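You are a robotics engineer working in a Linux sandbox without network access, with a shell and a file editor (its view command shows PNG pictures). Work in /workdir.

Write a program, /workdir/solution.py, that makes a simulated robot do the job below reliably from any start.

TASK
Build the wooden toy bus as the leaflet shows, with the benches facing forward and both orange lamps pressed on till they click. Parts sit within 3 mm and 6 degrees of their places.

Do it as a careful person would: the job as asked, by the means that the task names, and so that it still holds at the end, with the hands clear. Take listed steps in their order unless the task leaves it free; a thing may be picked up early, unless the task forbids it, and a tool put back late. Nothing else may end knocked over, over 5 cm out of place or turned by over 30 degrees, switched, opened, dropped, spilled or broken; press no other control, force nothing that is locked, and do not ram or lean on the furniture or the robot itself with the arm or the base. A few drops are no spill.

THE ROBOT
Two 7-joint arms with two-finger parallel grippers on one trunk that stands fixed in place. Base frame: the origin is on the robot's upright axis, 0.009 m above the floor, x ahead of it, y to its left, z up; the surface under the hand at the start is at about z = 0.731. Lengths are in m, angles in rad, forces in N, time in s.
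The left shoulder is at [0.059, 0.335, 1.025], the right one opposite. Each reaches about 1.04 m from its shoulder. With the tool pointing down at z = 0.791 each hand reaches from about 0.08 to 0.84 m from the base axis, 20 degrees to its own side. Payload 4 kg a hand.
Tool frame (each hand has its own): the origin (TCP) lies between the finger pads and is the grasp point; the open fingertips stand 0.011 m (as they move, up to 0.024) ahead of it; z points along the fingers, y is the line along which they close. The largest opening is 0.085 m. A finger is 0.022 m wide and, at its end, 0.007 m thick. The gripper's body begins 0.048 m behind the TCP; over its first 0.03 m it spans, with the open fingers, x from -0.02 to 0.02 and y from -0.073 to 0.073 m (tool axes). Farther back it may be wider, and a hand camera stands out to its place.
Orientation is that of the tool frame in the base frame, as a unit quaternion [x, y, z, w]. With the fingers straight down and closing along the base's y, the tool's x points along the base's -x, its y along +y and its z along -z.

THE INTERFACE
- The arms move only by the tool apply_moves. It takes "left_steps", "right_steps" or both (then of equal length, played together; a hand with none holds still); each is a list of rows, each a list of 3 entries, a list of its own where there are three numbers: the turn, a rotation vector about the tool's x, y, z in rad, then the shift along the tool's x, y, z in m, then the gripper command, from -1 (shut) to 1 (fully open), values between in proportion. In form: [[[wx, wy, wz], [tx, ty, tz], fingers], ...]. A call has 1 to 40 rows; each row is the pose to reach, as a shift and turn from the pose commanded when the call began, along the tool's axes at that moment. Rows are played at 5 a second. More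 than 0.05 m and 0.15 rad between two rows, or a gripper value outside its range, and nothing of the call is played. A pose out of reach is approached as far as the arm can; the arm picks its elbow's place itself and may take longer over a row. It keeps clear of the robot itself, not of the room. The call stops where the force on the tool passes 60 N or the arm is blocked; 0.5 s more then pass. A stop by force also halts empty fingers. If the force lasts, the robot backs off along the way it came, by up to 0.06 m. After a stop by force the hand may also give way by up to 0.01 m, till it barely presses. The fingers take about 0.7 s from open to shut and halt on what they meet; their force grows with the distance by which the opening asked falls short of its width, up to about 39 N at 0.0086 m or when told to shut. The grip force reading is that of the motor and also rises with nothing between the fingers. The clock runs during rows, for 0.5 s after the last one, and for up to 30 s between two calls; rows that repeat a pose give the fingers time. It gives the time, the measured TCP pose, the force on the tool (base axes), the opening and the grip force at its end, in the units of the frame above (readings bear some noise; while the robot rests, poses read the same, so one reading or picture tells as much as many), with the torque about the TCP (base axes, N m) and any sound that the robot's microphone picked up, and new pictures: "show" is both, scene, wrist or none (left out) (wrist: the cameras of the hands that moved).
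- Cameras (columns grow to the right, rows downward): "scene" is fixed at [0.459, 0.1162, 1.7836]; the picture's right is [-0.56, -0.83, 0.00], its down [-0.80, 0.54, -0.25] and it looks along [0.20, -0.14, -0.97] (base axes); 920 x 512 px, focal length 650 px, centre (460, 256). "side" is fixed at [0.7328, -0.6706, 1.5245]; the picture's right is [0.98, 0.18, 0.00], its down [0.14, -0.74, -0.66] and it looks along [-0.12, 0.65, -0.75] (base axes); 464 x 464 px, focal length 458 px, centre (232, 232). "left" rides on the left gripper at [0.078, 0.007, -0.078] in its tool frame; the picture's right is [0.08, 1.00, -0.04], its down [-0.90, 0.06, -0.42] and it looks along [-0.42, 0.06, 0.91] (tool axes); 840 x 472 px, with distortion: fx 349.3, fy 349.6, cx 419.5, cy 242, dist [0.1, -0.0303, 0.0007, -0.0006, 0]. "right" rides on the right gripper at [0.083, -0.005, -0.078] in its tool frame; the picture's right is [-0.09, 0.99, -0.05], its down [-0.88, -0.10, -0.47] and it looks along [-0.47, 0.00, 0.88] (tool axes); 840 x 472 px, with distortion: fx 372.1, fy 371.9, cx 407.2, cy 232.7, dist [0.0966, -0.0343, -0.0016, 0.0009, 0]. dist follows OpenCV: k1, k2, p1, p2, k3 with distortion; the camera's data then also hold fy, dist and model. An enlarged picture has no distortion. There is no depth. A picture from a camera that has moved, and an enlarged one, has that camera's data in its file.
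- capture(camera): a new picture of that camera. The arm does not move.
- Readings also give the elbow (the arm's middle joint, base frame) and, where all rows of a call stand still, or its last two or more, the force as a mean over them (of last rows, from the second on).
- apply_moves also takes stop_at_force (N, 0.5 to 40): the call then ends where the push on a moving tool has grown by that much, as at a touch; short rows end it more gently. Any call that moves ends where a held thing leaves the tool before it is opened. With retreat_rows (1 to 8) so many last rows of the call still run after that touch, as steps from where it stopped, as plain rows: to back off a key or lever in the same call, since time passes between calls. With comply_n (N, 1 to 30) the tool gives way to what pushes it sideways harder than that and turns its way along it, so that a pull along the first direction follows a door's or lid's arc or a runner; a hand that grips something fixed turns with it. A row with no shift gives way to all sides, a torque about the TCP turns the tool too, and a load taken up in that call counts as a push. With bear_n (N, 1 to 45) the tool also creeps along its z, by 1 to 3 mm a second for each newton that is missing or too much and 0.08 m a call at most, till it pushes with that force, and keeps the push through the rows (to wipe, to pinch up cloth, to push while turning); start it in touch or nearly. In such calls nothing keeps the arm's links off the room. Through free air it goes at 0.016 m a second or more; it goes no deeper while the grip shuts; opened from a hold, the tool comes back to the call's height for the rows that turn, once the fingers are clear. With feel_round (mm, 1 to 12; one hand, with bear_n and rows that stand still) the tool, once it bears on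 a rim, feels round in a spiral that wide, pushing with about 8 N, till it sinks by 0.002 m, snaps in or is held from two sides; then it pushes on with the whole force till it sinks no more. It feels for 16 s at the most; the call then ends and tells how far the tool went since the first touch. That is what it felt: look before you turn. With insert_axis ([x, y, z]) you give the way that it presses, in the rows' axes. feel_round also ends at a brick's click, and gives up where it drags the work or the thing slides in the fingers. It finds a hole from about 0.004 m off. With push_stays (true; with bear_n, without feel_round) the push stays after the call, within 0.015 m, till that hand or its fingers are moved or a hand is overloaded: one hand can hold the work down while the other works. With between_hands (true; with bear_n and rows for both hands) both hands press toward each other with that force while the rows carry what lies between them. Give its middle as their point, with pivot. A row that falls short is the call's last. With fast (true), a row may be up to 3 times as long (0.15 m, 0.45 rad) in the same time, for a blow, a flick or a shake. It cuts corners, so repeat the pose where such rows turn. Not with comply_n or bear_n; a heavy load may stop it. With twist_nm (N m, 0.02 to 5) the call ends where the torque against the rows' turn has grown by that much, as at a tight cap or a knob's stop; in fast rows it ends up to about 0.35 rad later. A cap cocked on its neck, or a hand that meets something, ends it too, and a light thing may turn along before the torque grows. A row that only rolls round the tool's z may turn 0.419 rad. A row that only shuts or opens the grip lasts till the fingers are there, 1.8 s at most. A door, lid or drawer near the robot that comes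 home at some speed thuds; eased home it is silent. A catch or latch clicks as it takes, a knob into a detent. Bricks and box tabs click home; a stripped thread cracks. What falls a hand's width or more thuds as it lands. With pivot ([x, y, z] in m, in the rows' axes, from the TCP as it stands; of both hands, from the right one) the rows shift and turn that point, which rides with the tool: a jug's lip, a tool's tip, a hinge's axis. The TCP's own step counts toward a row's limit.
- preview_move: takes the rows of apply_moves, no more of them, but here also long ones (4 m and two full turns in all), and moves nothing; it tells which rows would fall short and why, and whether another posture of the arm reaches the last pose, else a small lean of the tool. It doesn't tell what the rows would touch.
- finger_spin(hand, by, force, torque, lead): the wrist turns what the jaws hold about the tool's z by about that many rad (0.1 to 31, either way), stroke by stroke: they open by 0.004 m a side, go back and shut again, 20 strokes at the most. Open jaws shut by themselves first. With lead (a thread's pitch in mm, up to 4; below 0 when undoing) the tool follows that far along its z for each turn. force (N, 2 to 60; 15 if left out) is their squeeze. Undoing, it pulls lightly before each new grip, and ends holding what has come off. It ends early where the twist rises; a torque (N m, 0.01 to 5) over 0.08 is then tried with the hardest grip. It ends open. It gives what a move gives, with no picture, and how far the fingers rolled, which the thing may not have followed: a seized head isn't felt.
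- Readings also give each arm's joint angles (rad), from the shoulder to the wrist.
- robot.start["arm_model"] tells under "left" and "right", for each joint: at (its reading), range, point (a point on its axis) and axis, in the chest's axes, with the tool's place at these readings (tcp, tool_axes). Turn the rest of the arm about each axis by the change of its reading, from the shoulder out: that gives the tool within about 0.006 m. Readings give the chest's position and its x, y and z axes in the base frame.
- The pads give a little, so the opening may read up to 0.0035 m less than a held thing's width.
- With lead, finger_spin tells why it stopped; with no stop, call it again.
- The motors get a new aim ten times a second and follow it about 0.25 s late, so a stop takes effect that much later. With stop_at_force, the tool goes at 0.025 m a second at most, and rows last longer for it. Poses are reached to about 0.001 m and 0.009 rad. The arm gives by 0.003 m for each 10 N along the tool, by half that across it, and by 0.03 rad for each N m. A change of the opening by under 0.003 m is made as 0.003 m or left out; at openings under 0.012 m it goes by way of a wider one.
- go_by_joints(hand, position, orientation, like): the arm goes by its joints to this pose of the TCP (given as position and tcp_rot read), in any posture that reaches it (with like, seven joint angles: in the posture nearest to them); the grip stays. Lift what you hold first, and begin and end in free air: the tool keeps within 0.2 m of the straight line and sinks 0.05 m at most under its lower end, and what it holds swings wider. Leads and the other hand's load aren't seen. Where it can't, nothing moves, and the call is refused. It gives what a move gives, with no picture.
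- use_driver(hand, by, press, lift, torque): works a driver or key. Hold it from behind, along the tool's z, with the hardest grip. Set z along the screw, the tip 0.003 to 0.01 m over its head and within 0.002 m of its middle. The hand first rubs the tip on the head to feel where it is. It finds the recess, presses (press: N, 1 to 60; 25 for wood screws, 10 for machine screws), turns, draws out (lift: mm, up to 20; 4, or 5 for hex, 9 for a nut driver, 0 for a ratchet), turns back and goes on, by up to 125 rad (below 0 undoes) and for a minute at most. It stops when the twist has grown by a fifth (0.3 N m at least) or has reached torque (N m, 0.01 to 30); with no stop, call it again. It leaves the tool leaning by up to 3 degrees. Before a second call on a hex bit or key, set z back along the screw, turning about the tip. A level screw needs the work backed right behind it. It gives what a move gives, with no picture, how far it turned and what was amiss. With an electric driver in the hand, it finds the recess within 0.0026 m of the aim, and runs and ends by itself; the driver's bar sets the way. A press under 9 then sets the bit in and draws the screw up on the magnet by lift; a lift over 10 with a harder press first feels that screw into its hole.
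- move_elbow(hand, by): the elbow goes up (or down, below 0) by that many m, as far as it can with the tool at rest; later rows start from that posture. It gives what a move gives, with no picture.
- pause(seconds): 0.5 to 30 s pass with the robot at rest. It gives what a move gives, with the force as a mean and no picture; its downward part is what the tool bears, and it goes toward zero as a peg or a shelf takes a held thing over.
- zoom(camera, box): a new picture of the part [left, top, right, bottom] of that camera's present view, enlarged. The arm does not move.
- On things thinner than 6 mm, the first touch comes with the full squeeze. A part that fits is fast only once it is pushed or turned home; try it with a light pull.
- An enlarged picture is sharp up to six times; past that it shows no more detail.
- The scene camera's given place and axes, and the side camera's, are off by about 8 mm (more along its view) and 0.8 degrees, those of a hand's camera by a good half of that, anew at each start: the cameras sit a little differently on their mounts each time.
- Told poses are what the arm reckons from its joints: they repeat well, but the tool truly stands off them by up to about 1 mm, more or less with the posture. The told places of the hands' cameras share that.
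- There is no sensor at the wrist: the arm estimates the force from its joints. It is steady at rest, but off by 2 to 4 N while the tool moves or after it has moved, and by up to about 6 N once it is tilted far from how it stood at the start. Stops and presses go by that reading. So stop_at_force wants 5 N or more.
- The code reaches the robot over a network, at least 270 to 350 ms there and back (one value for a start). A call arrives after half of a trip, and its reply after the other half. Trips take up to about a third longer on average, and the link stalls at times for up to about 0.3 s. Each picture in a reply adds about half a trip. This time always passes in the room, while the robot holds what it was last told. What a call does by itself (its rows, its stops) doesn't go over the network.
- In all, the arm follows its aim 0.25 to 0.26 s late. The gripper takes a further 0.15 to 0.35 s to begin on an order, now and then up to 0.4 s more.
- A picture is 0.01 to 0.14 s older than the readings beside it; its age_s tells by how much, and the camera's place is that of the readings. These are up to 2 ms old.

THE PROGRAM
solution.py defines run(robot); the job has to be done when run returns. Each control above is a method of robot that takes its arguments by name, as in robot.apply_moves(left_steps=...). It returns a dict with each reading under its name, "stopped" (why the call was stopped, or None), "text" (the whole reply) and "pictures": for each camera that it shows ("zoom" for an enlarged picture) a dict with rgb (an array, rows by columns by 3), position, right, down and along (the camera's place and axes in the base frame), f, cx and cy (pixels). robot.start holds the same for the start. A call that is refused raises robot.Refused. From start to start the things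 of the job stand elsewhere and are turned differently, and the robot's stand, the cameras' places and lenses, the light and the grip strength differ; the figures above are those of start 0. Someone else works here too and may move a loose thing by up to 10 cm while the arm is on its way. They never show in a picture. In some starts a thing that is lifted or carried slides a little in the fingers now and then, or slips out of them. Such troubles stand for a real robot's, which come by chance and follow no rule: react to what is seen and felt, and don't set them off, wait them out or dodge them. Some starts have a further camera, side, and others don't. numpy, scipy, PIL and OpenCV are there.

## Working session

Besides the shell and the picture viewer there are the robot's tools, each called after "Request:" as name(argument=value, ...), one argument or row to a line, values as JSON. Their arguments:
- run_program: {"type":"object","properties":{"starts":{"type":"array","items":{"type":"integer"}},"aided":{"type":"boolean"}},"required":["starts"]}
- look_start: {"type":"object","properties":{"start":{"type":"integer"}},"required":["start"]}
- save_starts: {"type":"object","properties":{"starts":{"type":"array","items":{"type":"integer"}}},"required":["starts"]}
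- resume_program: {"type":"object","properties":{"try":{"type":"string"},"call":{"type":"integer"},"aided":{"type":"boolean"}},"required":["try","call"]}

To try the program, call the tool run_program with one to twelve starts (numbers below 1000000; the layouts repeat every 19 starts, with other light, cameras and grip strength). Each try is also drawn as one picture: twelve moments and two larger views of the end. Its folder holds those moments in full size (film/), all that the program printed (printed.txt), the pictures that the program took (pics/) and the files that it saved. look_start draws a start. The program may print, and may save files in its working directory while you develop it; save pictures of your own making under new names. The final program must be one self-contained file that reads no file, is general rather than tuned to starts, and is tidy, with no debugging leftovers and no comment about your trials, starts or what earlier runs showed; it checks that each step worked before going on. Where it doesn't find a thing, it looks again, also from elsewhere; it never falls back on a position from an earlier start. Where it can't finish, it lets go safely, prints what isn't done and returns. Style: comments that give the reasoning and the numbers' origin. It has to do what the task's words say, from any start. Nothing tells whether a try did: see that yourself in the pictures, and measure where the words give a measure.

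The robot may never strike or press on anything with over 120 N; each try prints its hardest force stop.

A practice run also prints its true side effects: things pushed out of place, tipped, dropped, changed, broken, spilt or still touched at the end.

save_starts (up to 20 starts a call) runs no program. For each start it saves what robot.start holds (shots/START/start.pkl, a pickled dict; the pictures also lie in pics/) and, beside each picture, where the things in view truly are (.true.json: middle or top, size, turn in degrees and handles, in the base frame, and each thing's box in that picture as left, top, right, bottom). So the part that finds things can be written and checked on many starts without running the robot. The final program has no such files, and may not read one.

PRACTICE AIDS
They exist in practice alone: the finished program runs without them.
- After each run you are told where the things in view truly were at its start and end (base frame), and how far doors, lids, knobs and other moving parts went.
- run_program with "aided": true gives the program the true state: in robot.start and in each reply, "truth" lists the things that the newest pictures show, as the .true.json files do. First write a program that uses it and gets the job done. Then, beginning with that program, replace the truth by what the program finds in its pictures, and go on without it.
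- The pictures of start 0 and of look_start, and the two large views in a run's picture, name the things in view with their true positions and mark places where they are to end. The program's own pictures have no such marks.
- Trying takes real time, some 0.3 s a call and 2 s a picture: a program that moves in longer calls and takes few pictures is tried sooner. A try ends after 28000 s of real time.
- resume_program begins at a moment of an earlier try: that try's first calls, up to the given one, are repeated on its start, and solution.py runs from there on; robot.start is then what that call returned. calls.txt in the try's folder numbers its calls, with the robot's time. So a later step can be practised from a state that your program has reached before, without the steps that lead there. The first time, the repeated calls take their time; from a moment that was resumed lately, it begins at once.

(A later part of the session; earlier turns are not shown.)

Request:
run_program(
  starts=[480,481,482,483,484,485,486,487,488,489,490,491],
)

```text
start 480: the program ran to its end; ended at 1358 s after 544 calls; force stops 0; side effects: none; picture: runs/026_start480/film.png
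truly, at the start (base frame, m): toy bus chassis middle [0.551, -0.078, 0.776], turned -103.0 degrees; green toy bench middle [0.531, 0.167, 0.762], turned -75.0 degrees; red toy bench middle [0.478, 0.07, 0.762], turned -36.0 degrees; blue toy bench middle [0.646, -0.364, 0.762], turned 93.0 degrees; yellow toy bench middle [0.782, 0.118, 0.762], turned -136.0 degrees; blue toy bonnet middle [0.608, 0.332, 0.757], turned -85.0 degrees; green back panel middle [0.668, 0.255, 0.796], turned 173.0 degrees; white windscreen frame middle [0.664, 0.216, 0.796], turned 173.0 degrees; orange toy ladder middle [0.659, 0.176, 0.799], turned 173.0 degrees; silver toy grille middle [0.654, 0.137, 0.772], turned 173.0 degrees; red roof sign middle [0.65, 0.097, 0.767], turned 173.0 degrees; yellow toy roof middle [0.7, -0.134, 0.751], turned 89.0 degrees; red toy drum middle [0.523, -0.373, 0.756], turned 176.0 degrees; brown toy trunk middle [0.439, -0.035, 0.756], turned 62.0 degrees; toy coffee bale middle [0.423, -0.166, 0.758], turned 28.0 degrees; silver toy churn middle [0.412, -0.262, 0.761], turned -33.0 degrees
truly, at the end (base frame, m): toy bus chassis middle [0.551, -0.075, 0.776], turned -103.0 degrees; green toy bench middle [0.573, 0.019, 0.803], turned -103.0 degrees; red toy bench middle [0.565, -0.018, 0.803], turned -104.0 degrees; blue toy bench middle [0.557, -0.054, 0.803], turned -103.0 degrees; yellow toy bench middle [0.548, -0.091, 0.803], turned -103.0 degrees; blue toy bonnet middle [0.532, -0.157, 0.799], turned -103.0 degrees; green back panel middle [0.58, 0.047, 0.819], turned 167.0 degrees; white windscreen frame middle [0.54, -0.121, 0.819], turned 167.0 degrees; orange toy ladder middle [0.583, 0.065, 0.828], turned 167.0 degrees; silver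 toy grille middle [0.524, -0.194, 0.794], turned 167.0 degrees; red roof sign middle [0.537, -0.137, 0.873], turned -13.0 degrees; yellow toy roof middle [0.56, -0.037, 0.869], turned -103.0 degrees; red toy drum middle [0.574, 0.021, 0.881], turned 177.0 degrees; brown toy trunk middle [0.565, -0.015, 0.881], turned 77.0 degrees; toy coffee bale middle [0.557, -0.052, 0.883], turned 77.0 degrees; silver toy churn middle [0.548, -0.091, 0.886], turned -28.0 degrees
Looking again: the left arm was stopped (stopped in row 7 (left hand): the held thing left the tool; the commanded pose is now the measured one).
Looking again: the left arm was stopped (stopped in row 8 (left hand): the held thing left the tool; the commanded pose is now the measured one).

start 481: the program ran to its end; ended at 954 s after 413 calls; force stops 0; side effects: none; picture: runs/026_start481/film.png
truly, at the start (base frame, m): toy bus chassis middle [0.562, -0.171, 0.777], turned -105.0 degrees; green toy bench middle [0.883, 0.038, 0.763], turned -68.0 degrees; red toy bench middle [0.569, 0.313, 0.763], turned -20.0 degrees; blue toy bench middle [0.522, 0.114, 0.763], turned -40.0 degrees; yellow toy bench middle [0.522, 0.014, 0.763], turned 170.0 degrees; blue toy bonnet middle [0.561, -0.392, 0.758], turned 156.0 degrees; green back panel middle [0.694, 0.205, 0.797], turned 173.0 degrees; white windscreen frame middle [0.69, 0.166, 0.797], turned 173.0 degrees; orange toy ladder middle [0.685, 0.128, 0.8], turned 173.0 degrees; silver toy grille middle [0.68, 0.089, 0.773], turned 173.0 degrees; red roof sign middle [0.676, 0.05, 0.769], turned 173.0 degrees; yellow toy roof middle [0.703, -0.275, 0.753], turned -127.0 degrees; red toy drum middle [0.47, -0.175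, 0.758], turned -6.0 degrees; brown toy trunk middle [0.374, -0.393, 0.758], turned -2.0 degrees; toy coffee bale middle [0.416, -0.289, 0.76], turned -118.0 degrees; silver toy churn middle [0.462, -0.378, 0.763], turned -40.0 degrees
truly, at the end (base frame, m): toy bus chassis middle [0.561, -0.174, 0.777], turned -105.0 degrees; green toy bench middle [0.585, -0.082, 0.804], turned -104.0 degrees; red toy bench middle [0.575, -0.118, 0.804], turned -104.0 degrees; blue toy bench middle [0.566, -0.155, 0.804], turned -104.0 degrees; yellow toy bench middle [0.556, -0.191, 0.804], turned -105.0 degrees; blue toy bonnet middle [0.54, -0.255, 0.8], turned 75.0 degrees; green back panel middle [0.592, -0.055, 0.82], turned 165.0 degrees; white windscreen frame middle [0.549, -0.22, 0.82], turned 165.0 degrees; orange toy ladder middle [0.595, -0.038, 0.829], turned 165.0 degrees; silver toy grille middle [0.53, -0.291, 0.795], turned 165.0 degrees; red roof sign middle [0.545, -0.236, 0.873], turned 166.0 degrees; yellow toy roof middle [0.57, -0.138, 0.869], turned -104.0 degrees; red toy drum middle [0.585, -0.08, 0.881], turned 0.0 degrees; brown toy trunk middle [0.576, -0.117, 0.881], turned 76.0 degrees; toy coffee bale middle [0.566, -0.153, 0.883], turned -104.0 degrees; silver toy churn middle [0.556, -0.191, 0.886], turned -44.0 degrees

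start 482: the program ran to its end; ended at 965 s after 413 calls; force stops 0; side effects: none; picture: runs/026_start482/film.png
truly, at the start (base frame, m): toy bus chassis middle [0.596, -0.074, 0.787], turned -87.0 degrees; green toy bench middle [0.537, 0.148, 0.772], turned -33.0 degrees; red toy bench middle [0.473, 0.28, 0.772], turned -4.0 degrees; blue toy bench middle [0.523, -0.273, 0.772], turned 99.0 degrees; yellow toy bench middle [0.778, 0.184, 0.772], turned 96.0 degrees; blue toy bonnet middle [0.595, 0.381, 0.767], turned 40.0 degrees; green back panel middle [0.668, 0.312, 0.809], turned 170.0 degrees; white windscreen frame middle [0.66, 0.271, 0.809], turned 170.0 degrees; orange toy ladder middle [0.653, 0.23, 0.812], turned 170.0 degrees; silver toy grille middle [0.645, 0.188, 0.783], turned 170.0 degrees; red roof sign middle [0.638, 0.147, 0.778], turned 170.0 degrees; yellow toy roof middle [0.759, -0.166, 0.761], turned -90.0 degrees; red toy drum middle [0.655, -0.252, 0.766], turned 114.0 degrees; brown toy trunk middle [0.669, -0.425, 0.766], turned 23.0 degrees; toy coffee bale middle [0.676, -0.524, 0.769], turned 146.0 degrees; silver toy churn middle [0.516, -0.082, 0.772], turned 33.0 degrees
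truly, at the end (base frame, m): toy bus chassis middle [0.596, -0.082, 0.787], turned -87.0 degrees; green toy bench middle [0.591, 0.019, 0.816], turned -87.0 degrees; red toy bench middle [0.593, -0.021, 0.816], turned -87.0 degrees; blue toy bench middle [0.595, -0.06, 0.816], turned -87.0 degrees; yellow toy bench middle [0.597, -0.1, 0.816], turned -87.0 degrees; blue toy bonnet middle [0.601, -0.172, 0.811], turned 93.0 degrees; green back panel middle [0.589, 0.049, 0.833], turned -177.0 degrees; white windscreen frame middle [0.599, -0.132, 0.833], turned -177.0 degrees; orange toy ladder middle [0.589, 0.069, 0.843], turned -177.0 degrees; silver toy grille middle [0.603, -0.212, 0.807], turned -177.0 degrees; red roof sign middle [0.6, -0.15, 0.89], turned -177.0 degrees; yellow toy roof middle [0.594, -0.041, 0.885], turned -87.0 degrees; red toy drum middle [0.591, 0.022, 0.898], turned 117.0 degrees; brown toy trunk middle [0.593, -0.018, 0.898], turned 93.0 degrees; toy coffee bale middle [0.595, -0.058, 0.901], turned 93.0 degrees; silver toy churn middle [0.597, -0.1, 0.904], turned 113.0 degrees

start 483: the program ran to its end; ended at 1053 s after 434 calls; force stops 0; side effects: none; picture: runs/026_start483/film.png
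truly, at the start (base frame, m): toy bus chassis middle [0.569, 0.003, 0.772], turned -90.0 degrees; green toy bench middle [0.792, 0.292, 0.757], turned 83.0 degrees; red toy bench middle [0.486, -0.332, 0.757], turned -119.0 degrees; blue toy bench middle [0.463, 0.265, 0.757], turned -75.0 degrees; yellow toy bench middle [0.482, -0.047, 0.757], turned -10.0 degrees; blue toy bonnet middle [0.479, 0.131, 0.752], turned -87.0 degrees; green back panel middle [0.646, 0.427, 0.793], turned 171.0 degrees; white windscreen frame middle [0.639, 0.386, 0.793], turned 171.0 degrees; orange toy ladder middle [0.632, 0.345, 0.796], turned 171.0 degrees; silver toy grille middle [0.625, 0.304, 0.767], turned 171.0 degrees; red roof sign middle [0.619, 0.263, 0.763], turned 171.0 degrees; yellow toy roof middle [0.709, -0.023, 0.746], turned -84.0 degrees; red toy drum middle [0.61, -0.368, 0.751], turned 26.0 degrees; brown toy trunk middle [0.505, -0.25, 0.751], turned -84.0 degrees; toy coffee bale middle [0.592, -0.209, 0.754], turned -173.0 degrees; silver toy churn middle [0.782, -0.286, 0.757], turned -62.0 degrees
truly, at the end (base frame, m): toy bus chassis middle [0.569, 0.009, 0.772], turned -90.0 degrees; green toy bench middle [0.569, 0.11, 0.801], turned -90.0 degrees; red toy bench middle [0.569, 0.07, 0.801], turned -90.0 degrees; blue toy bench middle [0.569, 0.031, 0.801], turned -90.0 degrees; yellow toy bench middle [0.569, -0.009, 0.801], turned -90.0 degrees; blue toy bonnet middle [0.569, -0.081, 0.796], turned -90.0 degrees; green back panel middle [0.569, 0.139, 0.817], turned 180.0 degrees; white windscreen frame middle [0.569, -0.041, 0.817], turned 180.0 degrees; orange toy ladder middle [0.57, 0.158, 0.827], turned 0.0 degrees; silver toy grille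 middle [0.569, -0.12, 0.791], turned -180.0 degrees; red roof sign middle [0.569, -0.059, 0.874], turned 180.0 degrees; yellow toy roof middle [0.569, 0.049, 0.869], turned -90.0 degrees; red toy drum middle [0.569, 0.112, 0.882], turned 25.0 degrees; brown toy trunk middle [0.569, 0.072, 0.882], turned -90.0 degrees; toy coffee bale middle [0.569, 0.032, 0.884], turned -90.0 degrees; silver toy churn middle [0.569, -0.009, 0.887], turned 14.0 degrees

start 484: the program ran to its end; ended at 1005 s after 434 calls; force stops 0; side effects: none; picture: runs/026_start484/film.png
truly, at the start (base frame, m): toy bus chassis middle [0.52, 0.214, 0.783], turned -77.0 degrees; green toy bench middle [0.347, 0.548, 0.768], turned -141.0 degrees; red toy bench middle [0.643, 0.477, 0.768], turned 59.0 degrees; blue toy bench middle [0.382, 0.343, 0.768], turned -166.0 degrees; yellow toy bench middle [0.393, 0.447, 0.768], turned -85.0 degrees; blue toy bonnet middle [0.581, 0.025, 0.764], turned 154.0 degrees; green back panel middle [0.482, 0.641, 0.803], turned -164.0 degrees; white windscreen frame middle [0.493, 0.603, 0.803], turned -164.0 degrees; orange toy ladder middle [0.503, 0.564, 0.806], turned -164.0 degrees; silver toy grille middle [0.514, 0.526, 0.778], turned -164.0 degrees; red roof sign middle [0.525, 0.488, 0.774], turned -164.0 degrees; yellow toy roof middle [0.683, 0.263, 0.758], turned -69.0 degrees; red toy drum middle [0.419, 0.137, 0.763], turned -178.0 degrees; brown toy trunk middle [0.689, -0.029, 0.763], turned 163.0 degrees; toy coffee bale middle [0.573, -0.148, 0.765], turned 81.0 degrees; silver toy churn middle [0.522, -0.025, 0.768], turned -145.0 degrees
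truly, at the end (base frame, m): toy bus chassis middle [0.52, 0.217, 0.783], turned -77.0 degrees; green toy bench middle [0.499, 0.312, 0.81], turned -78.0 degrees; red toy bench middle [0.507, 0.274, 0.81], turned -78.0 degrees; blue toy bench middle [0.515, 0.238, 0.81], turned -77.0 degrees; yellow toy bench middle [0.523, 0.201, 0.81], turned -78.0 degrees; blue toy bonnet middle [0.538, 0.134, 0.805], turned 103.0 degrees; green back panel middle [0.493, 0.34, 0.826], turned -167.0 degrees; white windscreen frame middle [0.53, 0.171, 0.826], turned -167.0 degrees; orange toy ladder middle [0.488, 0.357, 0.835], turned 13.0 degrees; silver toy grille middle [0.547, 0.097, 0.801], turned -167.0 degrees; red roof sign middle [0.535, 0.154, 0.88], turned -167.0 degrees; yellow toy roof middle [0.511, 0.255, 0.875], turned -77.0 degrees; red toy drum middle [0.498, 0.313, 0.888], turned -174.0 degrees; brown toy trunk middle [0.507, 0.276, 0.888], turned 103.0 degrees; toy coffee bale middle [0.515, 0.239, 0.89], turned 103.0 degrees; silver toy churn middle [0.524, 0.201, 0.893], turned -134.0 degrees
Looking again: the fingers did not close on the yellow bench as they should.

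start 485: the program ran to its end; ended at 960 s after 437 calls; force stops 0; side effects: none; picture: runs/026_start485/film.png
truly, at the start (base frame, m): toy bus chassis middle [0.557, 0.037, 0.77], turned -85.0 degrees; green toy bench middle [0.448, 0.048, 0.756], turned 135.0 degrees; red toy bench middle [0.411, 0.248, 0.756], turned -2.0 degrees; blue toy bench middle [0.497, 0.288, 0.756], turned -154.0 degrees; yellow toy bench middle [0.454, 0.553, 0.756], turned -91.0 degrees; blue toy bonnet middle [0.582, -0.317, 0.751], turned -102.0 degrees; green back panel middle [0.638, 0.444, 0.79], turned 170.0 degrees; white windscreen frame middle [0.631, 0.405, 0.79], turned 170.0 degrees; orange toy ladder middle [0.624, 0.366, 0.793], turned 170.0 degrees; silver toy grille middle [0.617, 0.328, 0.766], turned 170.0 degrees; red roof sign middle [0.611, 0.289, 0.762], turned 170.0 degrees; yellow toy roof middle [0.73, 0.09, 0.746], turned -98.0 degrees; red toy drum middle [0.435, -0.042, 0.75], turned -157.0 degrees; brown toy trunk middle [0.49, -0.286, 0.75], turned -44.0 degrees; toy coffee bale middle [0.593, -0.248, 0.753], turned 120.0 degrees; silver toy churn middle [0.687, -0.197, 0.755], turned 176.0 degrees
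truly, at the end (base frame, m): toy bus chassis middle [0.557, 0.036, 0.77], turned -85.0 degrees; green toy bench middle [0.549, 0.132, 0.797], turned -85.0 degrees; red toy bench middle [0.552, 0.094, 0.797], turned -85.0 degrees; blue toy bench middle [0.555, 0.057, 0.797], turned -85.0 degrees; yellow toy bench middle [0.558, 0.019, 0.797], turned -85.0 degrees; blue toy bonnet middle [0.565, -0.049, 0.793], turned -85.0 degrees; green back panel middle [0.547, 0.16, 0.813], turned -175.0 degrees; white windscreen frame middle [0.561, -0.011, 0.813], turned -175.0 degrees; orange toy ladder middle [0.545, 0.177, 0.822], turned -176.0 degrees; silver toy grille middle [0.568, -0.086, 0.788], turned -175.0 degrees; red roof sign middle [0.563, -0.028, 0.867], turned -175.0 degrees; yellow toy roof middle [0.554, 0.074, 0.862], turned -85.0 degrees; red toy drum middle [0.55, 0.134, 0.875], turned -162.0 degrees; brown toy trunk middle [0.553, 0.096, 0.875], turned -85.0 degrees; toy coffee bale middle [0.555, 0.058, 0.877], turned 95.0 degrees; silver toy churn middle [0.559, 0.019, 0.88], turned 179.0 degrees
Looking again: things have shifted since the move was planned.

start 486: the program ran to its end; ended at 1143 s after 485 calls; force stops 0; side effects: none; picture: runs/026_start486/film.png
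truly, at the start (base frame, m): toy bus chassis middle [0.593, 0.059, 0.771], turned -80.0 degrees; green toy bench middle [0.559, -0.262, 0.758], turned -84.0 degrees; red toy bench middle [0.435, 0.369, 0.758], turned 114.0 degrees; blue toy bench middle [0.479, 0.24, 0.758], turned 124.0 degrees; yellow toy bench middle [0.478, 0.14, 0.758], turned -142.0 degrees; blue toy bonnet middle [0.842, 0.369, 0.753], turned -39.0 degrees; green back panel middle [0.578, 0.444, 0.791], turned -162.0 degrees; white windscreen frame middle [0.59, 0.407, 0.791], turned -162.0 degrees; orange toy ladder middle [0.602, 0.37, 0.794], turned -162.0 degrees; silver toy grille middle [0.614, 0.333, 0.767], turned -162.0 degrees; red roof sign middle [0.626, 0.296, 0.763], turned -162.0 degrees; yellow toy roof middle [0.746, 0.044, 0.747], turned -83.0 degrees; red toy drum middle [0.773, -0.269, 0.752], turned -169.0 degrees; brown toy trunk middle [0.605, -0.121, 0.752], turned 90.0 degrees; toy coffee bale middle [0.478, -0.024, 0.754], turned -99.0 degrees; silver toy churn middle [0.814, -0.156, 0.757], turned -102.0 degrees
truly, at the end (base frame, m): toy bus chassis middle [0.593, 0.058, 0.771], turned -80.0 degrees; green toy bench middle [0.578, 0.151, 0.798], turned -81.0 degrees; red toy bench middle [0.584, 0.115, 0.798], turned -81.0 degrees; blue toy bench middle [0.59, 0.078, 0.798], turned -81.0 degrees; yellow toy bench middle [0.596, 0.042, 0.798], turned -81.0 degrees; blue toy bonnet middle [0.607, -0.024, 0.794], turned -80.0 degrees; green back panel middle [0.573, 0.179, 0.814], turned -170.0 degrees; white windscreen frame middle [0.601, 0.013, 0.814], turned -170.0 degrees; orange toy ladder middle [0.571, 0.197, 0.823], turned 10.0 degrees; silver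 toy grille middle [0.613, -0.06, 0.79], turned -170.0 degrees; red roof sign middle [0.605, -0.003, 0.867], turned -170.0 degrees; yellow toy roof middle [0.588, 0.096, 0.862], turned -80.0 degrees; red toy drum middle [0.578, 0.154, 0.874], turned -105.0 degrees; brown toy trunk middle [0.584, 0.118, 0.874], turned 100.0 degrees; toy coffee bale middle [0.59, 0.081, 0.876], turned -80.0 degrees; silver toy churn middle [0.597, 0.043, 0.879], turned -66.0 degrees
Looking again: the fingers did not close on the right lamp as they should.

start 487: the program ran to its end; ended at 948 s after 428 calls; force stops 0; side effects: none; picture: runs/026_start487/film.png
truly, at the start (base frame, m): toy bus chassis middle [0.579, -0.167, 0.774], turned -104.0 degrees; green toy bench middle [0.751, 0.295, 0.759], turned 166.0 degrees; red toy bench middle [0.805, -0.011, 0.759], turned -175.0 degrees; blue toy bench middle [0.541, -0.52, 0.759], turned 30.0 degrees; yellow toy bench middle [0.478, -0.15, 0.759], turned -52.0 degrees; blue toy bonnet middle [0.676, 0.32, 0.755], turned 27.0 degrees; green back panel middle [0.66, 0.22, 0.795], turned 168.0 degrees; white windscreen frame middle [0.652, 0.18, 0.795], turned 168.0 degrees; orange toy ladder middle [0.644, 0.14, 0.798], turned 168.0 degrees; silver toy grille middle [0.635, 0.1, 0.77], turned 168.0 degrees; red roof sign middle [0.627, 0.06, 0.765], turned 168.0 degrees; yellow toy roof middle [0.736, -0.19, 0.749], turned -96.0 degrees; red toy drum middle [0.417, -0.277, 0.754], turned -122.0 degrees; brown toy trunk middle [0.699, -0.36, 0.754], turned -79.0 degrees; toy coffee bale middle [0.637, -0.412, 0.756], turned 147.0 degrees; silver toy churn middle [0.477, -0.443, 0.759], turned 176.0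 degrees
truly, at the end (base frame, m): toy bus chassis middle [0.579, -0.17, 0.774], turned -104.0 degrees; green toy bench middle [0.603, -0.074, 0.802], turned -104.0 degrees; red toy bench middle [0.593, -0.112, 0.802], turned -104.0 degrees; blue toy bench middle [0.583, -0.149, 0.802], turned -103.0 degrees; yellow toy bench middle [0.574, -0.186, 0.802], turned -104.0 degrees; blue toy bonnet middle [0.558, -0.254, 0.797], turned -103.0 degrees; green back panel middle [0.609, -0.045, 0.818], turned 166.0 degrees; white windscreen frame middle [0.567, -0.217, 0.818], turned 166.0 degrees; orange toy ladder middle [0.614, -0.028, 0.828], turned 166.0 degrees; silver toy grille middle [0.549, -0.292, 0.793], turned 166.0 degrees; red roof sign middle [0.563, -0.234, 0.874], turned 166.0 degrees; yellow toy roof middle [0.589, -0.131, 0.869], turned -104.0 degrees; red toy drum middle [0.603, -0.072, 0.881], turned -113.0 degrees; brown toy trunk middle [0.594, -0.11, 0.881], turned -104.0 degrees; toy coffee bale middle [0.585, -0.147, 0.884], turned 76.0 degrees; silver toy churn middle [0.575, -0.187, 0.887], turned -174.0 degrees

start 488: the program ran to its end; ended at 1010 s after 432 calls; force stops 0; side effects: none; picture: runs/026_start488/film.png
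truly, at the start (base frame, m): toy bus chassis middle [0.589, 0.085, 0.77], turned -81.0 degrees; green toy bench middle [0.742, 0.353, 0.756], turned -30.0 degrees; red toy bench middle [0.408, 0.493, 0.756], turned 141.0 degrees; blue toy bench middle [0.651, 0.564, 0.756], turned -43.0 degrees; yellow toy bench middle [0.496, 0.109, 0.756], turned 12.0 degrees; blue toy bonnet middle [0.647, -0.099, 0.751], turned -84.0 degrees; green back panel middle [0.542, 0.522, 0.791], turned -179.0 degrees; white windscreen frame middle [0.542, 0.481, 0.791], turned 2.0 degrees; orange toy ladder middle [0.543, 0.44, 0.794], turned -179.0 degrees; silver toy grille middle [0.544, 0.4, 0.766], turned -179.0 degrees; red roof sign middle [0.545, 0.359, 0.761], turned -179.0 degrees; yellow toy roof middle [0.729, 0.135, 0.745], turned -75.0 degrees; red toy drum middle [0.795, -0.067, 0.75], turned -119.0 degrees; brown toy trunk middle [0.513, -0.093, 0.75], turned -85.0 degrees; toy coffee bale middle [0.723, -0.157, 0.752], turned -64.0 degrees; silver toy churn middle [0.648, -0.2, 0.755], turned -131.0 degrees
truly, at the end (base frame, m): toy bus chassis middle [0.587, 0.095, 0.77], turned -81.0 degrees; green toy bench middle [0.572, 0.192, 0.798], turned -81.0 degrees; red toy bench middle [0.578, 0.154, 0.798], turned -82.0 degrees; blue toy bench middle [0.584, 0.116, 0.798], turned -81.0 degrees; yellow toy bench middle [0.59, 0.077, 0.798], turned -81.0 degrees; blue toy bonnet middle [0.601, 0.008, 0.793], turned -81.0 degrees; green back panel middle [0.568, 0.221, 0.814], turned -171.0 degrees; white windscreen frame middle [0.595, 0.046, 0.814], turned 9.0 degrees; orange toy ladder middle [0.565, 0.239, 0.824], turned 9.0 degrees; silver toy grille middle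 [0.607, -0.03, 0.789], turned -171.0 degrees; red roof sign middle [0.597, 0.028, 0.87], turned -171.0 degrees; yellow toy roof middle [0.582, 0.134, 0.865], turned -81.0 degrees; red toy drum middle [0.572, 0.194, 0.878], turned -125.0 degrees; brown toy trunk middle [0.578, 0.155, 0.878], turned -81.0 degrees; toy coffee bale middle [0.584, 0.117, 0.881], turned -81.0 degrees; silver toy churn middle [0.59, 0.077, 0.883], turned -129.0 degrees

start 489: the program ran to its end; ended at 1021 s after 450 calls; force stops 0; side effects: none; picture: runs/026_start489/film.png
truly, at the start (base frame, m): toy bus chassis middle [0.594, 0.127, 0.771], turned -83.0 degrees; green toy bench middle [0.757, 0.302, 0.756], turned -85.0 degrees; red toy bench middle [0.458, 0.585, 0.756], turned -60.0 degrees; blue toy bench middle [0.462, 0.068, 0.756], turned -142.0 degrees; yellow toy bench middle [0.696, 0.581, 0.756], turned -147.0 degrees; blue toy bonnet middle [0.486, -0.23, 0.752], turned 92.0 degrees; green back panel middle [0.523, 0.481, 0.791], turned -152.0 degrees; white windscreen frame middle [0.542, 0.446, 0.791], turned -152.0 degrees; orange toy ladder middle [0.561, 0.411, 0.794], turned -152.0 degrees; silver toy grille middle [0.579, 0.375, 0.766], turned -152.0 degrees; red roof sign middle [0.598, 0.34, 0.762], turned -152.0 degrees; yellow toy roof middle [0.736, 0.147, 0.746], turned -78.0 degrees; red toy drum middle [0.553, -0.079, 0.751], turned -177.0 degrees; brown toy trunk middle [0.52, 0.011, 0.751], turned 87.0 degrees; toy coffee bale middle [0.467, -0.091, 0.753], turned 155.0 degrees; silver toy churn middle [0.696, -0.104, 0.756], turned -140.0 degrees
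truly, at the end (base frame, m): toy bus chassis middle [0.593, 0.133, 0.771], turned -83.0 degrees; green toy bench middle [0.582, 0.23, 0.798], turned -83.0 degrees; red toy bench middle [0.587, 0.192, 0.798], turned -83.0 degrees; blue toy bench middle [0.591, 0.154, 0.798], turned -84.0 degrees; yellow toy bench middle [0.595, 0.117, 0.798], turned -83.0 degrees; blue toy bonnet middle [0.604, 0.048, 0.794], turned 97.0 degrees; green back panel middle [0.579, 0.258, 0.814], turned -173.0 degrees; white windscreen frame middle [0.599, 0.086, 0.814], turned -173.0 degrees; orange toy ladder middle [0.577, 0.276, 0.824], turned 6.0 degrees; silver toy grille middle [0.608, 0.011, 0.789], turned -174.0 degrees; red roof sign middle [0.6, 0.069, 0.869], turned -173.0 degrees; yellow toy roof middle [0.589, 0.172, 0.864], turned -84.0 degrees; red toy drum middle [0.582, 0.232, 0.876], turned -173.0 degrees; brown toy trunk middle [0.586, 0.194, 0.876], turned 96.0 degrees; toy coffee bale middle [0.59, 0.156, 0.879], turned 97.0 degrees; silver toy churn middle [0.595, 0.116, 0.882], turned 179.0 degrees
Looking again: the left arm was stopped (stopped in row 8 (left hand): the held thing left the tool; the commanded pose is now the measured one).
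Looking again: the roof is not where it was.

start 490: the program ran to its end; ended at 1112 s after 440 calls; force stops 0; side effects: none; picture: runs/026_start490/film.png
truly, at the start (base frame, m): toy bus chassis middle [0.569, -0.092, 0.785], turned -89.0 degrees; green toy bench middle [0.47, -0.376, 0.77], turned 35.0 degrees; red toy bench middle [0.457, 0.035, 0.77], turned -33.0 degrees; blue toy bench middle [0.587, 0.196, 0.77], turned 158.0 degrees; yellow toy bench middle [0.612, 0.368, 0.77], turned -107.0 degrees; blue toy bonnet middle [0.475, 0.288, 0.765], turned 31.0 degrees; green back panel middle [0.711, 0.262, 0.806], turned -174.0 degrees; white windscreen frame middle [0.715, 0.221, 0.806], turned -174.0 degrees; orange toy ladder middle [0.72, 0.18, 0.809], turned -174.0 degrees; silver toy grille middle [0.724, 0.139, 0.78], turned -174.0 degrees; red roof sign middle [0.729, 0.099, 0.776], turned -174.0 degrees; yellow toy roof middle [0.726, -0.144, 0.759], turned -70.0 degrees; red toy drum middle [0.585, -0.265, 0.764], turned 166.0 degrees; brown toy trunk middle [0.436, -0.162, 0.764], turned 167.0 degrees; toy coffee bale middle [0.781, -0.441, 0.767], turned -65.0 degrees; silver toy churn middle [0.694, -0.335, 0.769], turned -50.0 degrees
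truly, at the end (base frame, m): toy bus chassis middle [0.569, -0.095, 0.785], turned -89.0 degrees; green toy bench middle [0.567, 0.005, 0.813], turned -89.0 degrees; red toy bench middle [0.568, -0.034, 0.813], turned -89.0 degrees; blue toy bench middle [0.569, -0.073, 0.813], turned -89.0 degrees; yellow toy bench middle [0.57, -0.112, 0.813], turned -89.0 degrees; blue toy bonnet middle [0.571, -0.183, 0.808], turned 91.0 degrees; green back panel middle [0.567, 0.035, 0.829], turned -179.0 degrees; white windscreen frame middle [0.571, -0.143, 0.829], turned -179.0 degrees; orange toy ladder middle [0.567, 0.054, 0.839], turned -179.0 degrees; silver toy grille middle [0.572, -0.222, 0.804], turned 1.0 degrees; red roof sign middle [0.571, -0.161, 0.885], turned -179.0 degrees; yellow toy roof middle [0.569, -0.054, 0.88], turned -89.0 degrees; red toy drum middle [0.567, 0.008, 0.893], turned 170.0 degrees; brown toy trunk middle [0.569, -0.031, 0.893], turned 91.0 degrees; toy coffee bale middle [0.57, -0.071, 0.896], turned 91.0 degrees; silver toy churn middle [0.57, -0.112, 0.898], turned -51.0 degrees

start 491: the program ran to its end; ended at 1107 s after 494 calls; force stops 0; side effects: none; picture: runs/026_start491/film.png
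truly, at the start (base frame, m): toy bus chassis middle [0.543, -0.121, 0.769], turned -104.0 degrees; green toy bench middle [0.515, -0.394, 0.755], turned -136.0 degrees; red toy bench middle [0.508, 0.276, 0.755], turned -145.0 degrees; blue toy bench middle [0.629, 0.352, 0.755], turned -169.0 degrees; yellow toy bench middle [0.463, -0.009, 0.755], turned -45.0 degrees; blue toy bonnet middle [0.565, 0.169, 0.75], turned -107.0 degrees; green back panel middle [0.71, 0.249, 0.789], turned 157.0 degrees; white windscreen frame middle [0.695, 0.213, 0.789], turned 157.0 degrees; orange toy ladder middle [0.679, 0.177, 0.792], turned 157.0 degrees; silver toy grille middle [0.664, 0.141, 0.765], turned 157.0 degrees; red roof sign middle [0.649, 0.106, 0.76], turned 157.0 degrees; yellow toy roof middle [0.751, -0.023, 0.745], turned -105.0 degrees; red toy drum middle [0.452, -0.486, 0.749], turned 162.0 degrees; brown toy trunk middle [0.689, -0.178, 0.749], turned -176.0 degrees; toy coffee bale middle [0.39, -0.421, 0.752], turned -158.0 degrees; silver toy churn middle [0.411, -0.116, 0.754], turned 123.0 degrees
truly, at the end (base frame, m): toy bus chassis middle [0.542, -0.125, 0.769], turned -104.0 degrees; green toy bench middle [0.564, -0.032, 0.796], turned -104.0 degrees; red toy bench middle [0.556, -0.069, 0.796], turned -104.0 degrees; blue toy bench middle [0.547, -0.105, 0.796], turned -104.0 degrees; yellow toy bench middle [0.538, -0.141, 0.796], turned -104.0 degrees; blue toy bonnet middle [0.523, -0.206, 0.791], turned 77.0 degrees; green back panel middle [0.571, -0.005, 0.811], turned 166.0 degrees; white windscreen frame middle [0.531, -0.17, 0.811], turned 166.0 degrees; orange toy ladder middle [0.575, 0.012, 0.82], turned 165.0 degrees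; silver toy grille middle [0.514, -0.242, 0.787], turned 167.0 degrees; red roof sign middle [0.588, 0.018, 0.872], turned 160.0 degrees; yellow toy roof middle [0.551, -0.087, 0.86], turned -104.0 degrees; red toy drum middle [0.565, -0.03, 0.872], turned 171.0 degrees; brown toy trunk middle [0.556, -0.067, 0.872], turned -104.0 degrees; toy coffee bale middle [0.547, -0.103, 0.874], turned -104.0 degrees; silver toy churn middle [0.538, -0.141, 0.877], turned 129.0 degrees
Looking again: the left arm was stopped (stopped in row 6 (left hand): the held thing left the tool; the commanded pose is now the measured one).
Looking again: no hand reaches the sign.
Looking again: no hand reaches the sign.
Looking again: no hand reaches the sign.
Looking again: no hand reaches the sign.
Looking again: no hand reaches the sign.
Looking again: no hand reaches the sign.
Looking again: no hand reaches the sign.
Looking again: no hand reaches the sign.
Looking again: no hand reaches the sign.
Looking again: no hand reaches the sign.
Looking again: no hand reaches the sign.
Looking again: no hand reaches the sign.
Looking again: no hand reaches the sign.
Looking again: no hand reaches the sign.
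Looking again: no hand reaches the sign.
Stopped, as the sign could not be mounted. Not mounted: sign.
```

View /workdir/runs/026_start491/film.png

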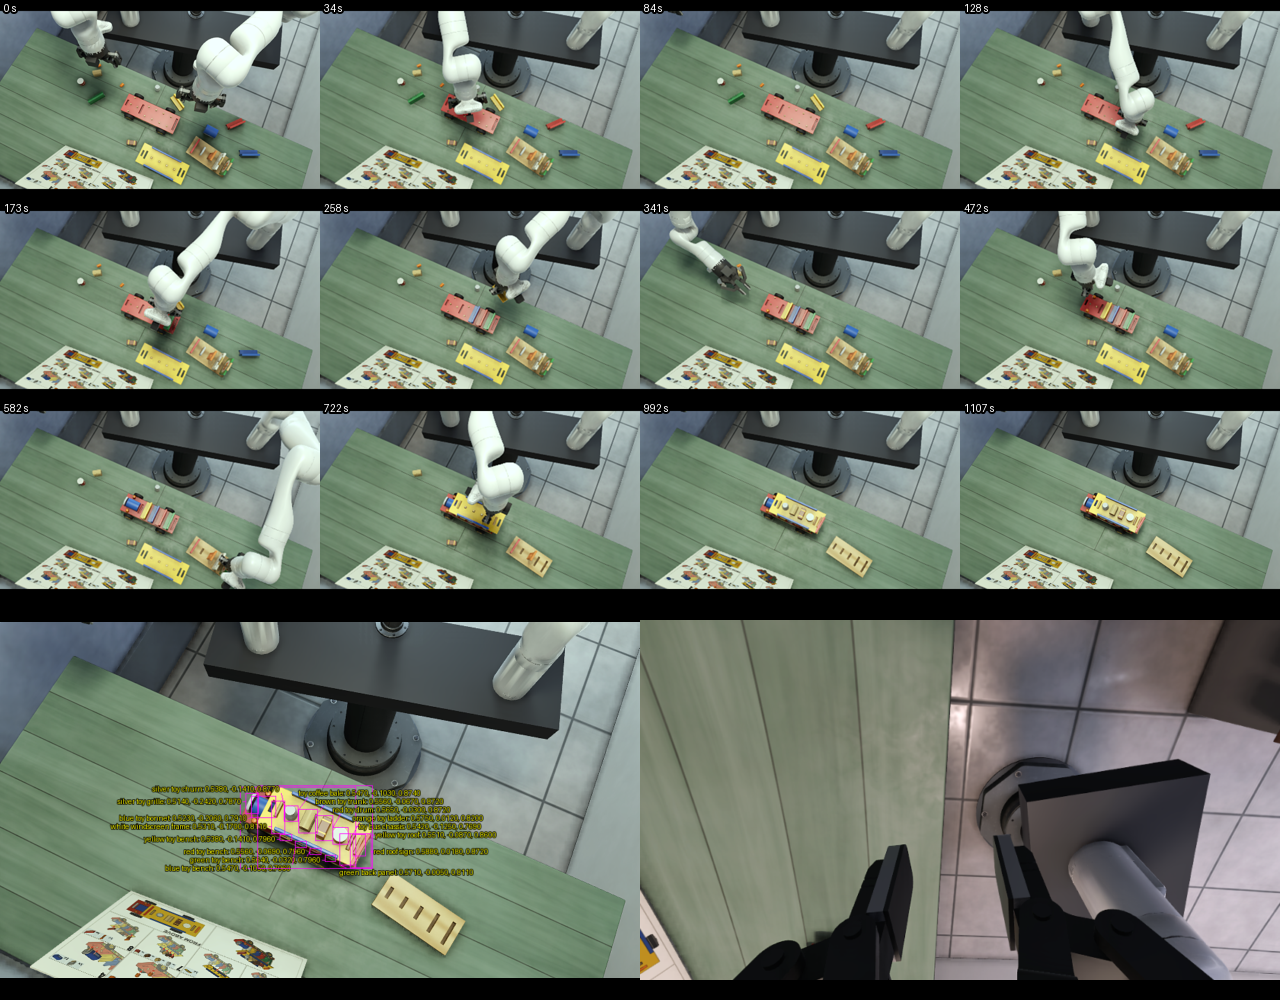

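```bash
cd /workdir && cp solution.py dev/solution_026.py && rm -rf dev/src_026 && cp -r src dev/src_026 && ls runs/026_start491 runs/026_start491/film && grep -n "left the tool" runs/026_start491/calls.txt | cut -c1-250; tail -n 110 runs/026_start491/calls.txt | cut -c1-200 | head -50; ls runs/026_start491/pics | grep png | tail -n 95 | head -30
```

```text
runs/026_start491:
calls.txt
film
film.png
pics
printed.txt
solution.py

runs/026_start491/film:
00_0s.png
01_34s.png
02_84s.png
03_128s.png
04_173s.png
05_258s.png
06_341s.png
07_472s.png
08_582s.png
09_722s.png
10_992s.png
11_1107s.png
385 882.5 s apply_moves
386 883.5 s apply_moves
387 883.9 s zoom
388 886.3 s apply_moves
389 886.6 s zoom
390 889.4 s apply_moves
391 890.6 s apply_moves
392 893.8 s apply_moves
393 894.9 s apply_moves
394 896.1 s apply_moves
395 904.9 s apply_moves
396 906.3 s apply_moves
397 908.0 s apply_moves
398 911.4 s apply_moves
399 913.1 s apply_moves
400 913.4 s zoom
401 916.5 s apply_moves
402 918.9 s apply_moves
403 919.2 s zoom
404 920.1 s zoom
405 922.6 s apply_moves
406 923.0 s zoom
407 926.4 s apply_moves
408 928.6 s apply_moves
409 931.3 s apply_moves
410 933.3 s apply_moves
411 934.7 s apply_moves
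412 940.3 s go_by_joints
413 940.6 s zoom
414 941.1 s zoom
415 941.6 s zoom
416 942.1 s zoom
417 942.6 s zoom
418 952.7 s go_by_joints
419 953.1 s zoom
420 954.9 s apply_moves
421 955.2 s zoom
422 956.8 s apply_moves
423 957.1 s zoom
424 991.8 s go_by_joints
425 992.1 s zoom
426 992.6 s zoom
427 993.1 s zoom
428 993.6 s zoom
429 994.1 s zoom
430 999.8 s zoom
431 1000.3 s zoom
432 1000.8 s zoom
433 1001.3 s zoom
434 1001.8 s zoom
390_zoom.png
397_zoom.png
400_zoom.png
401_zoom.png
403_zoom.png
409_zoom.png
411_zoom.png
419_zoom.png
423_zoom.png
424_zoom.png
426_zoom.png
432_zoom.png
434_zoom.png
446_zoom.png
449_zoom.png
450_zoom.png
452_zoom.png
459_zoom.png
460_zoom.png
462_zoom.png
463_zoom.png
464_zoom.png
466_zoom.png
468_zoom.png
470_zoom.png
473_zoom.png
474_zoom.png
475_zoom.png
476_zoom.png
477_zoom.png
```

```bash
cd /workdir && cat dev/mp.py | head -30; python3 dev/mp.py 026 491 2 464 466 468 470
```

```text
# python3 dev/mp.py RUN START COLS pic pic ... -> /tmp/o.png  (raw pictures of a run)
import sys,cv2,json,numpy as np
d=f'/workdir/runs/{int(sys.argv[1]):03d}_start{sys.argv[2]}/pics/';cols=int(sys.argv[3]);ims=[]
for a in sys.argv[4:]:
    im=cv2.imread(d+f'{int(a):03d}_zoom.png');j=json.load(open(d+f'{int(a):03d}_zoom.json'));w=1400//cols
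    im=cv2.resize(im,(w,int(w*.56)),interpolation=cv2.INTER_AREA)
    cv2.putText(im,a+' '+str(np.round(j['position'],2)),(3,14),0,.45,(255,255,255),1,cv2.LINE_AA);ims.append(im)
ims+=[ims[0]*0]*(-len(ims)%cols)
cv2.imwrite('/tmp/o.png',np.vstack([np.hstack(ims[i:i+cols]) for i in range(0,len(ims),cols)]))
```

View /tmp/o.png

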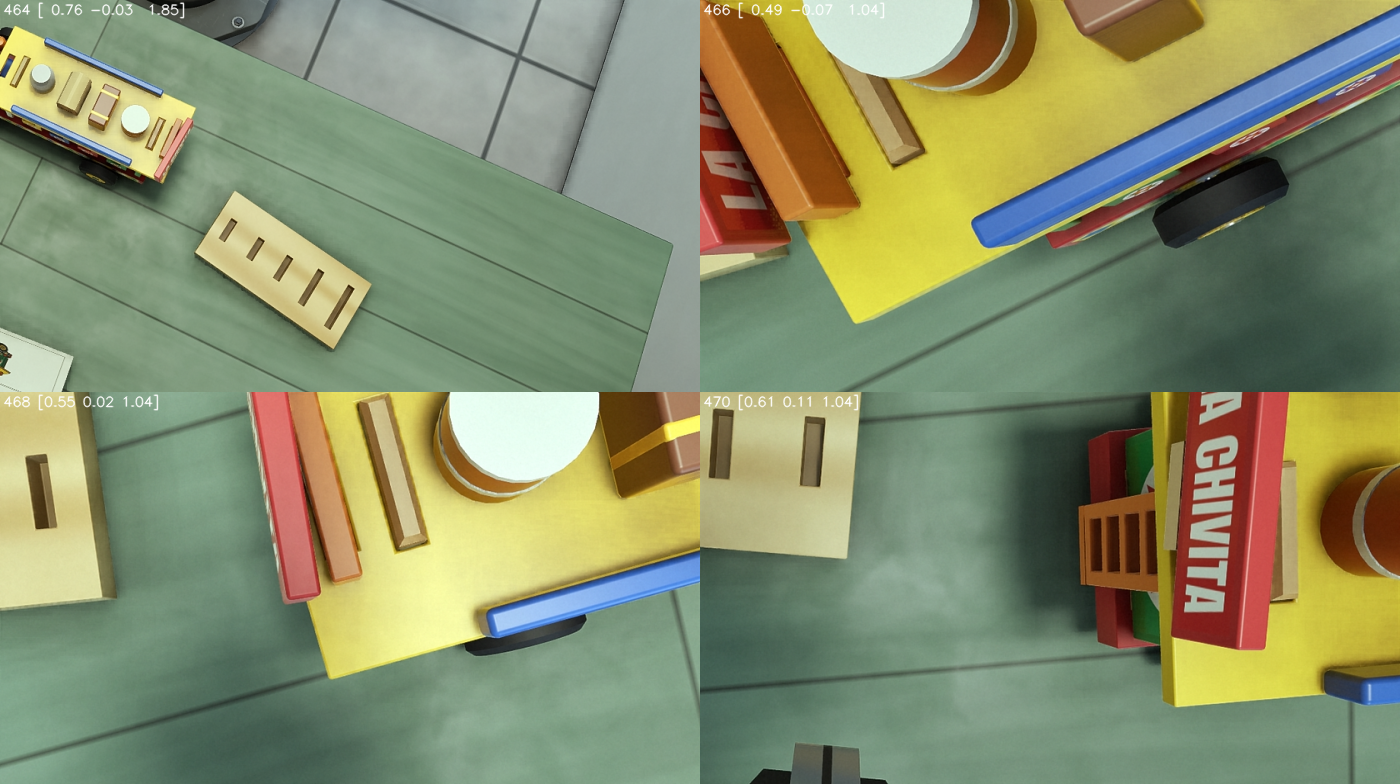

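```bash
cd /workdir && ls dev; cat dev/debug.py | head -120; cat dev/hooks.py | head -120
```

```text
audit.py
base0.py
c441.py
cal100.pkl
cal101.pkl
cal102.pkl
cal103.pkl
cal104.pkl
cal9.pkl
cal95.pkl
cal96.pkl
cal97.pkl
cal98.pkl
cal99.pkl
calonly.py
cp.py
cs.py
debug.py
drop.py
ed.py
ex.py
gr.py
gr2.py
gr3.py
hooks.py
kin.py
lg.py
lib.py
lp.py
lp2.py
meas.py
mkres.py
mp.py
ms.py
names.py
p1.py
p2.py
p3.py
p4.py
p5.py
p6.py
pd.py
pf.py
pl.py
pn.py
pq.py
pr.py
probe.py
refine.py
resume.py
se.py
seg.sh
sn.py
solution_026.py
src_013
src_015
src_018
src_019
src_020
src_021
src_024
src_025
src_026
st.py
su.py
t1.py
t2.py
t3.py
t4.py
t5.py
t6.py
tv.py
v1.py
v2.py
v3.py
v4.py
v5.py
v6.py


# ======== dev wrapper ========
import pickle,time,sys,os
np.set_printoptions(precision=1,suppress=True,linewidth=200)
D=type('D',(),{})();D.n=0;D.t=0;D.k=0;D.truth={};D.b=None
D.w=time.time()
def log(*a): print(f'[{D.n} {D.t:.0f}]',*a,flush=True)
class Spy:
    def __init__(s,r): s.r=r;s.start=r.start;s.Refused=r.Refused
    def __getattr__(s,n):
        def f(**k):
            try: r=getattr(s.r,n)(**k)
            except s.Refused as e: log('REFUSED',n,e);raise
            D.n+=1;D.t=r.get('t',D.t)
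            for t in r.get('truth',[]): D.truth[t['name']]=t
            if n not in('zoom','capture'):
                x=[l for l in r['text'].split('\n') if l.strip() and not l.startswith(('t:','left_','right_','chest')) and 'allow a turn' not in l]
                if r['stopped'] or x: log('  >',n,{a:b for a,b in k.items() if a in('bear_n','feel_round','stop_at_force')},' / '.join(x)[:330])
            return r
        return f
def wrap(owner,name,after):
    g=globals();f=g[name] if owner is None else getattr(owner,name)
    def w(*a,**k):
        t=time.time();r=f(*a,**k);D.dt=time.time()-t;after(r,*a,**k);return r
    if owner is None: g[name]=w
    else: setattr(owner,name,w)
def snap(tag,v,bodies,others=()):
    im=np.uint8(np.clip(v.rgb*255,0,255));raw=cv2.imencode('.jpg',im[...,::-1],[1,97,cv2.IMWRITE_JPEG_SAMPLING_FACTOR,cv2.IMWRITE_JPEG_SAMPLING_FACTOR_444])[1];D.k+=1
    P=D.b.place;nm=lambda b:next((n for n,p in PARTS.items() if p.shape is b.shape),None) or {id(CHASSIS):'chassis',id(RACK):'rack',id(LEAFLET):'leaflet'}.get(id(b.shape),round(b.shape.blocks[0].corners[:,1].min()*2,4))
    ser=lambda B:[(nm(b),b.pose,b.scale) for b in B]
    with open('snaps.pkl','ab') as f: pickle.dump(dict(k=D.k,n=D.n,tag=tag,jpg=raw,pose=v.pose,f=v.focal,c=v.centre,bodies=ser(bodies),others=ser(others),blinds=ser(v.blinds),table=P.table),f)
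    return f'#{D.k}'
def ln(p): return round(np.degrees(np.arccos(np.clip(-p[2,2],-1,1))))
def tw(a,b): return twist_between(a,b)*1e3
wrap(None,'plan_move',lambda P,pl,arms,n,*a,**k:log('plan',n,'NONE',f'{D.dt:.0f}s') if not P else log('plan',n,P.arm.side,f'{P.cost:.1f} w{P.grip.width*1e3:.0f} o{P.pick.opening*1e3:.0f} lean {ln(P.pick.path[-1]) if P.pick.path else "-"}/{ln(P.put.path[-1]) if P.put else "ANY"}','' if P.final else 'RELAY',f'{D.dt:.0f}s'))
wrap(None,'calibrate',lambda b,S:log('calib',len(S),round(b.scale,4),b.pose[:3,3]*1e3,round(b.pose[2,3]-b.scale*DECK_HEIGHT,4),[round(float(agreement([b],[s[1]],[])),2) for s in S]))
_rs=robust_step
def robust_step(r,o,w,state,reach):
    if len(state)>20: D.state=state
    return _rs(r,o,w,state,reach)
wrap(Builder,'measure_chassis',lambda r,b:log('sigmas',np.abs(D.state[7:]).reshape(-1,6).max(1)))
def th(w,n): return [w.things[n]] if n in w.things else []
wrap(Workplace,'find_part',lambda r,w,n,V:(r<SURE or (D.dt>.5 and D.n>30)) and log('find',n,f'{r:.2f} {D.dt:.0f}s',w.things[n].middle*1e3 if n in w.things else '',snap('find '+n,V[0],th(w,n),w.without(n))))
wrap(Builder,'survey',lambda r,b:log('survey done',f'{D.dt:.0f}s'))
wrap(Builder,'mount',lambda r,b,n:log('MOUNTED',n,f'wall {time.time()-D.w:.0f} cpu {time.process_time():.0f}'))
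def sc(w,n,V): return f'{edge_agreement(th(w,n),V,w.without(n)):.2f}/{agreement(th(w,n),V,w.without(n)):.2f}' if th(w,n) else 'LOST'
wrap(Workplace,'confirm',lambda r,w,n,v:log(' confirm',sc(w,n,[v]),snap('confirm '+n,v,th(w,n),w.without(n))))
wrap(Workplace,'seated',lambda r,w,n,V:log(' seated',r,tw(w.seat(n).pose,D.fit[0].pose),sc(w,n,V),snap('seated '+n,V[-1],D.fit,w.without(n))))
def afit(r,B,V,O,*a):
    D.fit=r
    if sys._getframe(2).f_code.co_name=='pick': log(' near',tw(B[0].pose,r[0].pose),f'{edge_agreement(r,V[-1:],O):.2f}',snap('near',V[-1],r,O))
wrap(None,'fit',afit)
wrap(Builder,'pick',lambda P,b,n:log(' picked width',round(P.arm.width*1e3,1),round(P.grip.width*1e3,1)))
wrap(None,'fit_in_hand',lambda r,b,t,v,O:log(' grip',tw(inverse(t)@b.pose,inverse(t)@r.pose),f'{edge_agreement([r],[v],O):.2f}',snap('grip',v,[r],O)))
_follow=Workplace.follow
def follow(w,n,V,members=None,**k):
    m=members or w.group(n);old=w.things[m[0]].pose;r=_follow(w,n,V,members,**k)
    log(' follow',m[0],tw(old,w.things[m[0]].pose),f'{r:.2f}',snap('follow '+n,V[-1],[w.things[x] for x in m],w.without(*m)));return r
Workplace.follow=follow
wrap(Arm,'play',lambda r,arm,path,*a,**k:('stop_at_force' in k or 'bear_n' in k) and log('  guarded' if 'stop_at_force' in k else f'  bear {k["bear_n"]}',r,tw(path[-1],arm.pose),arm.reply[arm.side+'_ft_force']))
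_init=Builder.__init__
def init(s,r): _init(s,r);D.b=s
Builder.__init__=init

def aex(r,w,n,spot,V):
    s0,fb=r;r=n in w.things;t=D.truth.get(TN.get(n));log('EXAMINE',n,r,'askew' if n in w.askew else 'flat',spot*1e3,f'{s0:.2f}',w.things[n].middle*1e3 if r else '',-w.things[n].pose[2,:3] if r else '',f'{D.dt:.0f}s','true',np.array(t['centre'])*1e3 if t else '',*[snap('examine '+n,v,th(w,n) or [Body(PARTS[n].shape,np.eye(4),w.scale).centred(spot)],w.without(n)) for v in V])
    if t and t['centre'][2]<.7: raise Impasse('dev: on the floor')
    D.ex=0 if r else getattr(D,'ex',0)+1
    if D.ex>7: D.ex=0;raise Impasse('dev: too many examinations')
wrap(Workplace,'examine',aex)
wrap(None,'plan_slide',lambda r,w,n,a,t:log('SLIDE',n,t[:3,3]*1e3,ln(t),r*1e3,f'{D.dt:.0f}s'))
TN={'chassis':'toy bus chassis','bonnet':'blue toy bonnet','back panel':'green back panel','windscreen':'white windscreen frame','ladder':'orange toy ladder','grille':'silver toy grille','sign':'red roof sign','roof':'yellow toy roof','drum':'red toy drum','trunk':'brown toy trunk','bale':'toy coffee bale','churn':'silver toy churn',**{c+' bench':c+' toy bench' for c in('red','green','blue','yellow')}}
def arefit(r,w,V):
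    if sys._getframe(2).f_code.co_name=='review':
        R=w.riders['chassis'];log('REVIEW',*[f'{n.replace(" ","_")}:{V[0].share(w.things[n],w.without(n)):.2f}:{edge_agreement(fit([w.things[n]],V,w.without(n),SNUG,2*MM),V,w.without(n)):.2f}' for n in R],snap('review',V[0],w.bodies(R),w.without(*R)))
wrap(Workplace,'refit',arefit)
_run=run
def run(robot):
    so=sys.stdout;sys.stdout=open('log.txt','w')
    try: _run(Spy(robot))
    finally:
        sys.stdout.close();sys.stdout=so;L=open('log.txt').read().split('\n')
        print('\n'.join([l[:110] for l in L if l and l[0]!='['][:12]+[l for l in L if 'MOUNTED' in l][-1:]))
```

```bash
cd /workdir && cat runs/026_start491/pics/468_zoom.json; ls runs/026_start491/pics | grep png | head -30 | tr '\n' ' '; cat mk.sh
```

```text
{"position": [0.5469, 0.0217, 1.04], "right": [-0.4877, -0.8731, -0.001], "down": [-0.8684, 0.485, 0.1032], "along": [-0.0896, 0.0512, -0.9947], "f": 827.1, "cx": 423.5, "cy": 354.1, "age_s": 0.044}000_left.png 000_right.png 000_scene.png 000_side.png 005_zoom.png 006_zoom.png 009_zoom.png 012_zoom.png 014_zoom.png 019_zoom.png 022_zoom.png 024_zoom.png 028_zoom.png 029_zoom.png 031_zoom.png 032_zoom.png 033_zoom.png 034_zoom.png 038_zoom.png 039_zoom.png 042_zoom.png 049_zoom.png 052_zoom.png 060_zoom.png 065_zoom.png 066_zoom.png 069_zoom.png 076_zoom.png 078_zoom.png 086_zoom.png #!/bin/sh
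cd /workdir; if [ "$1" = final ]; then cat src/*.py > solution.py; else cat src/*.py dev/debug.py dev/hooks.py $@ > solution.py; fi; python3 -c "import ast;ast.parse(open('solution.py').read())"
```

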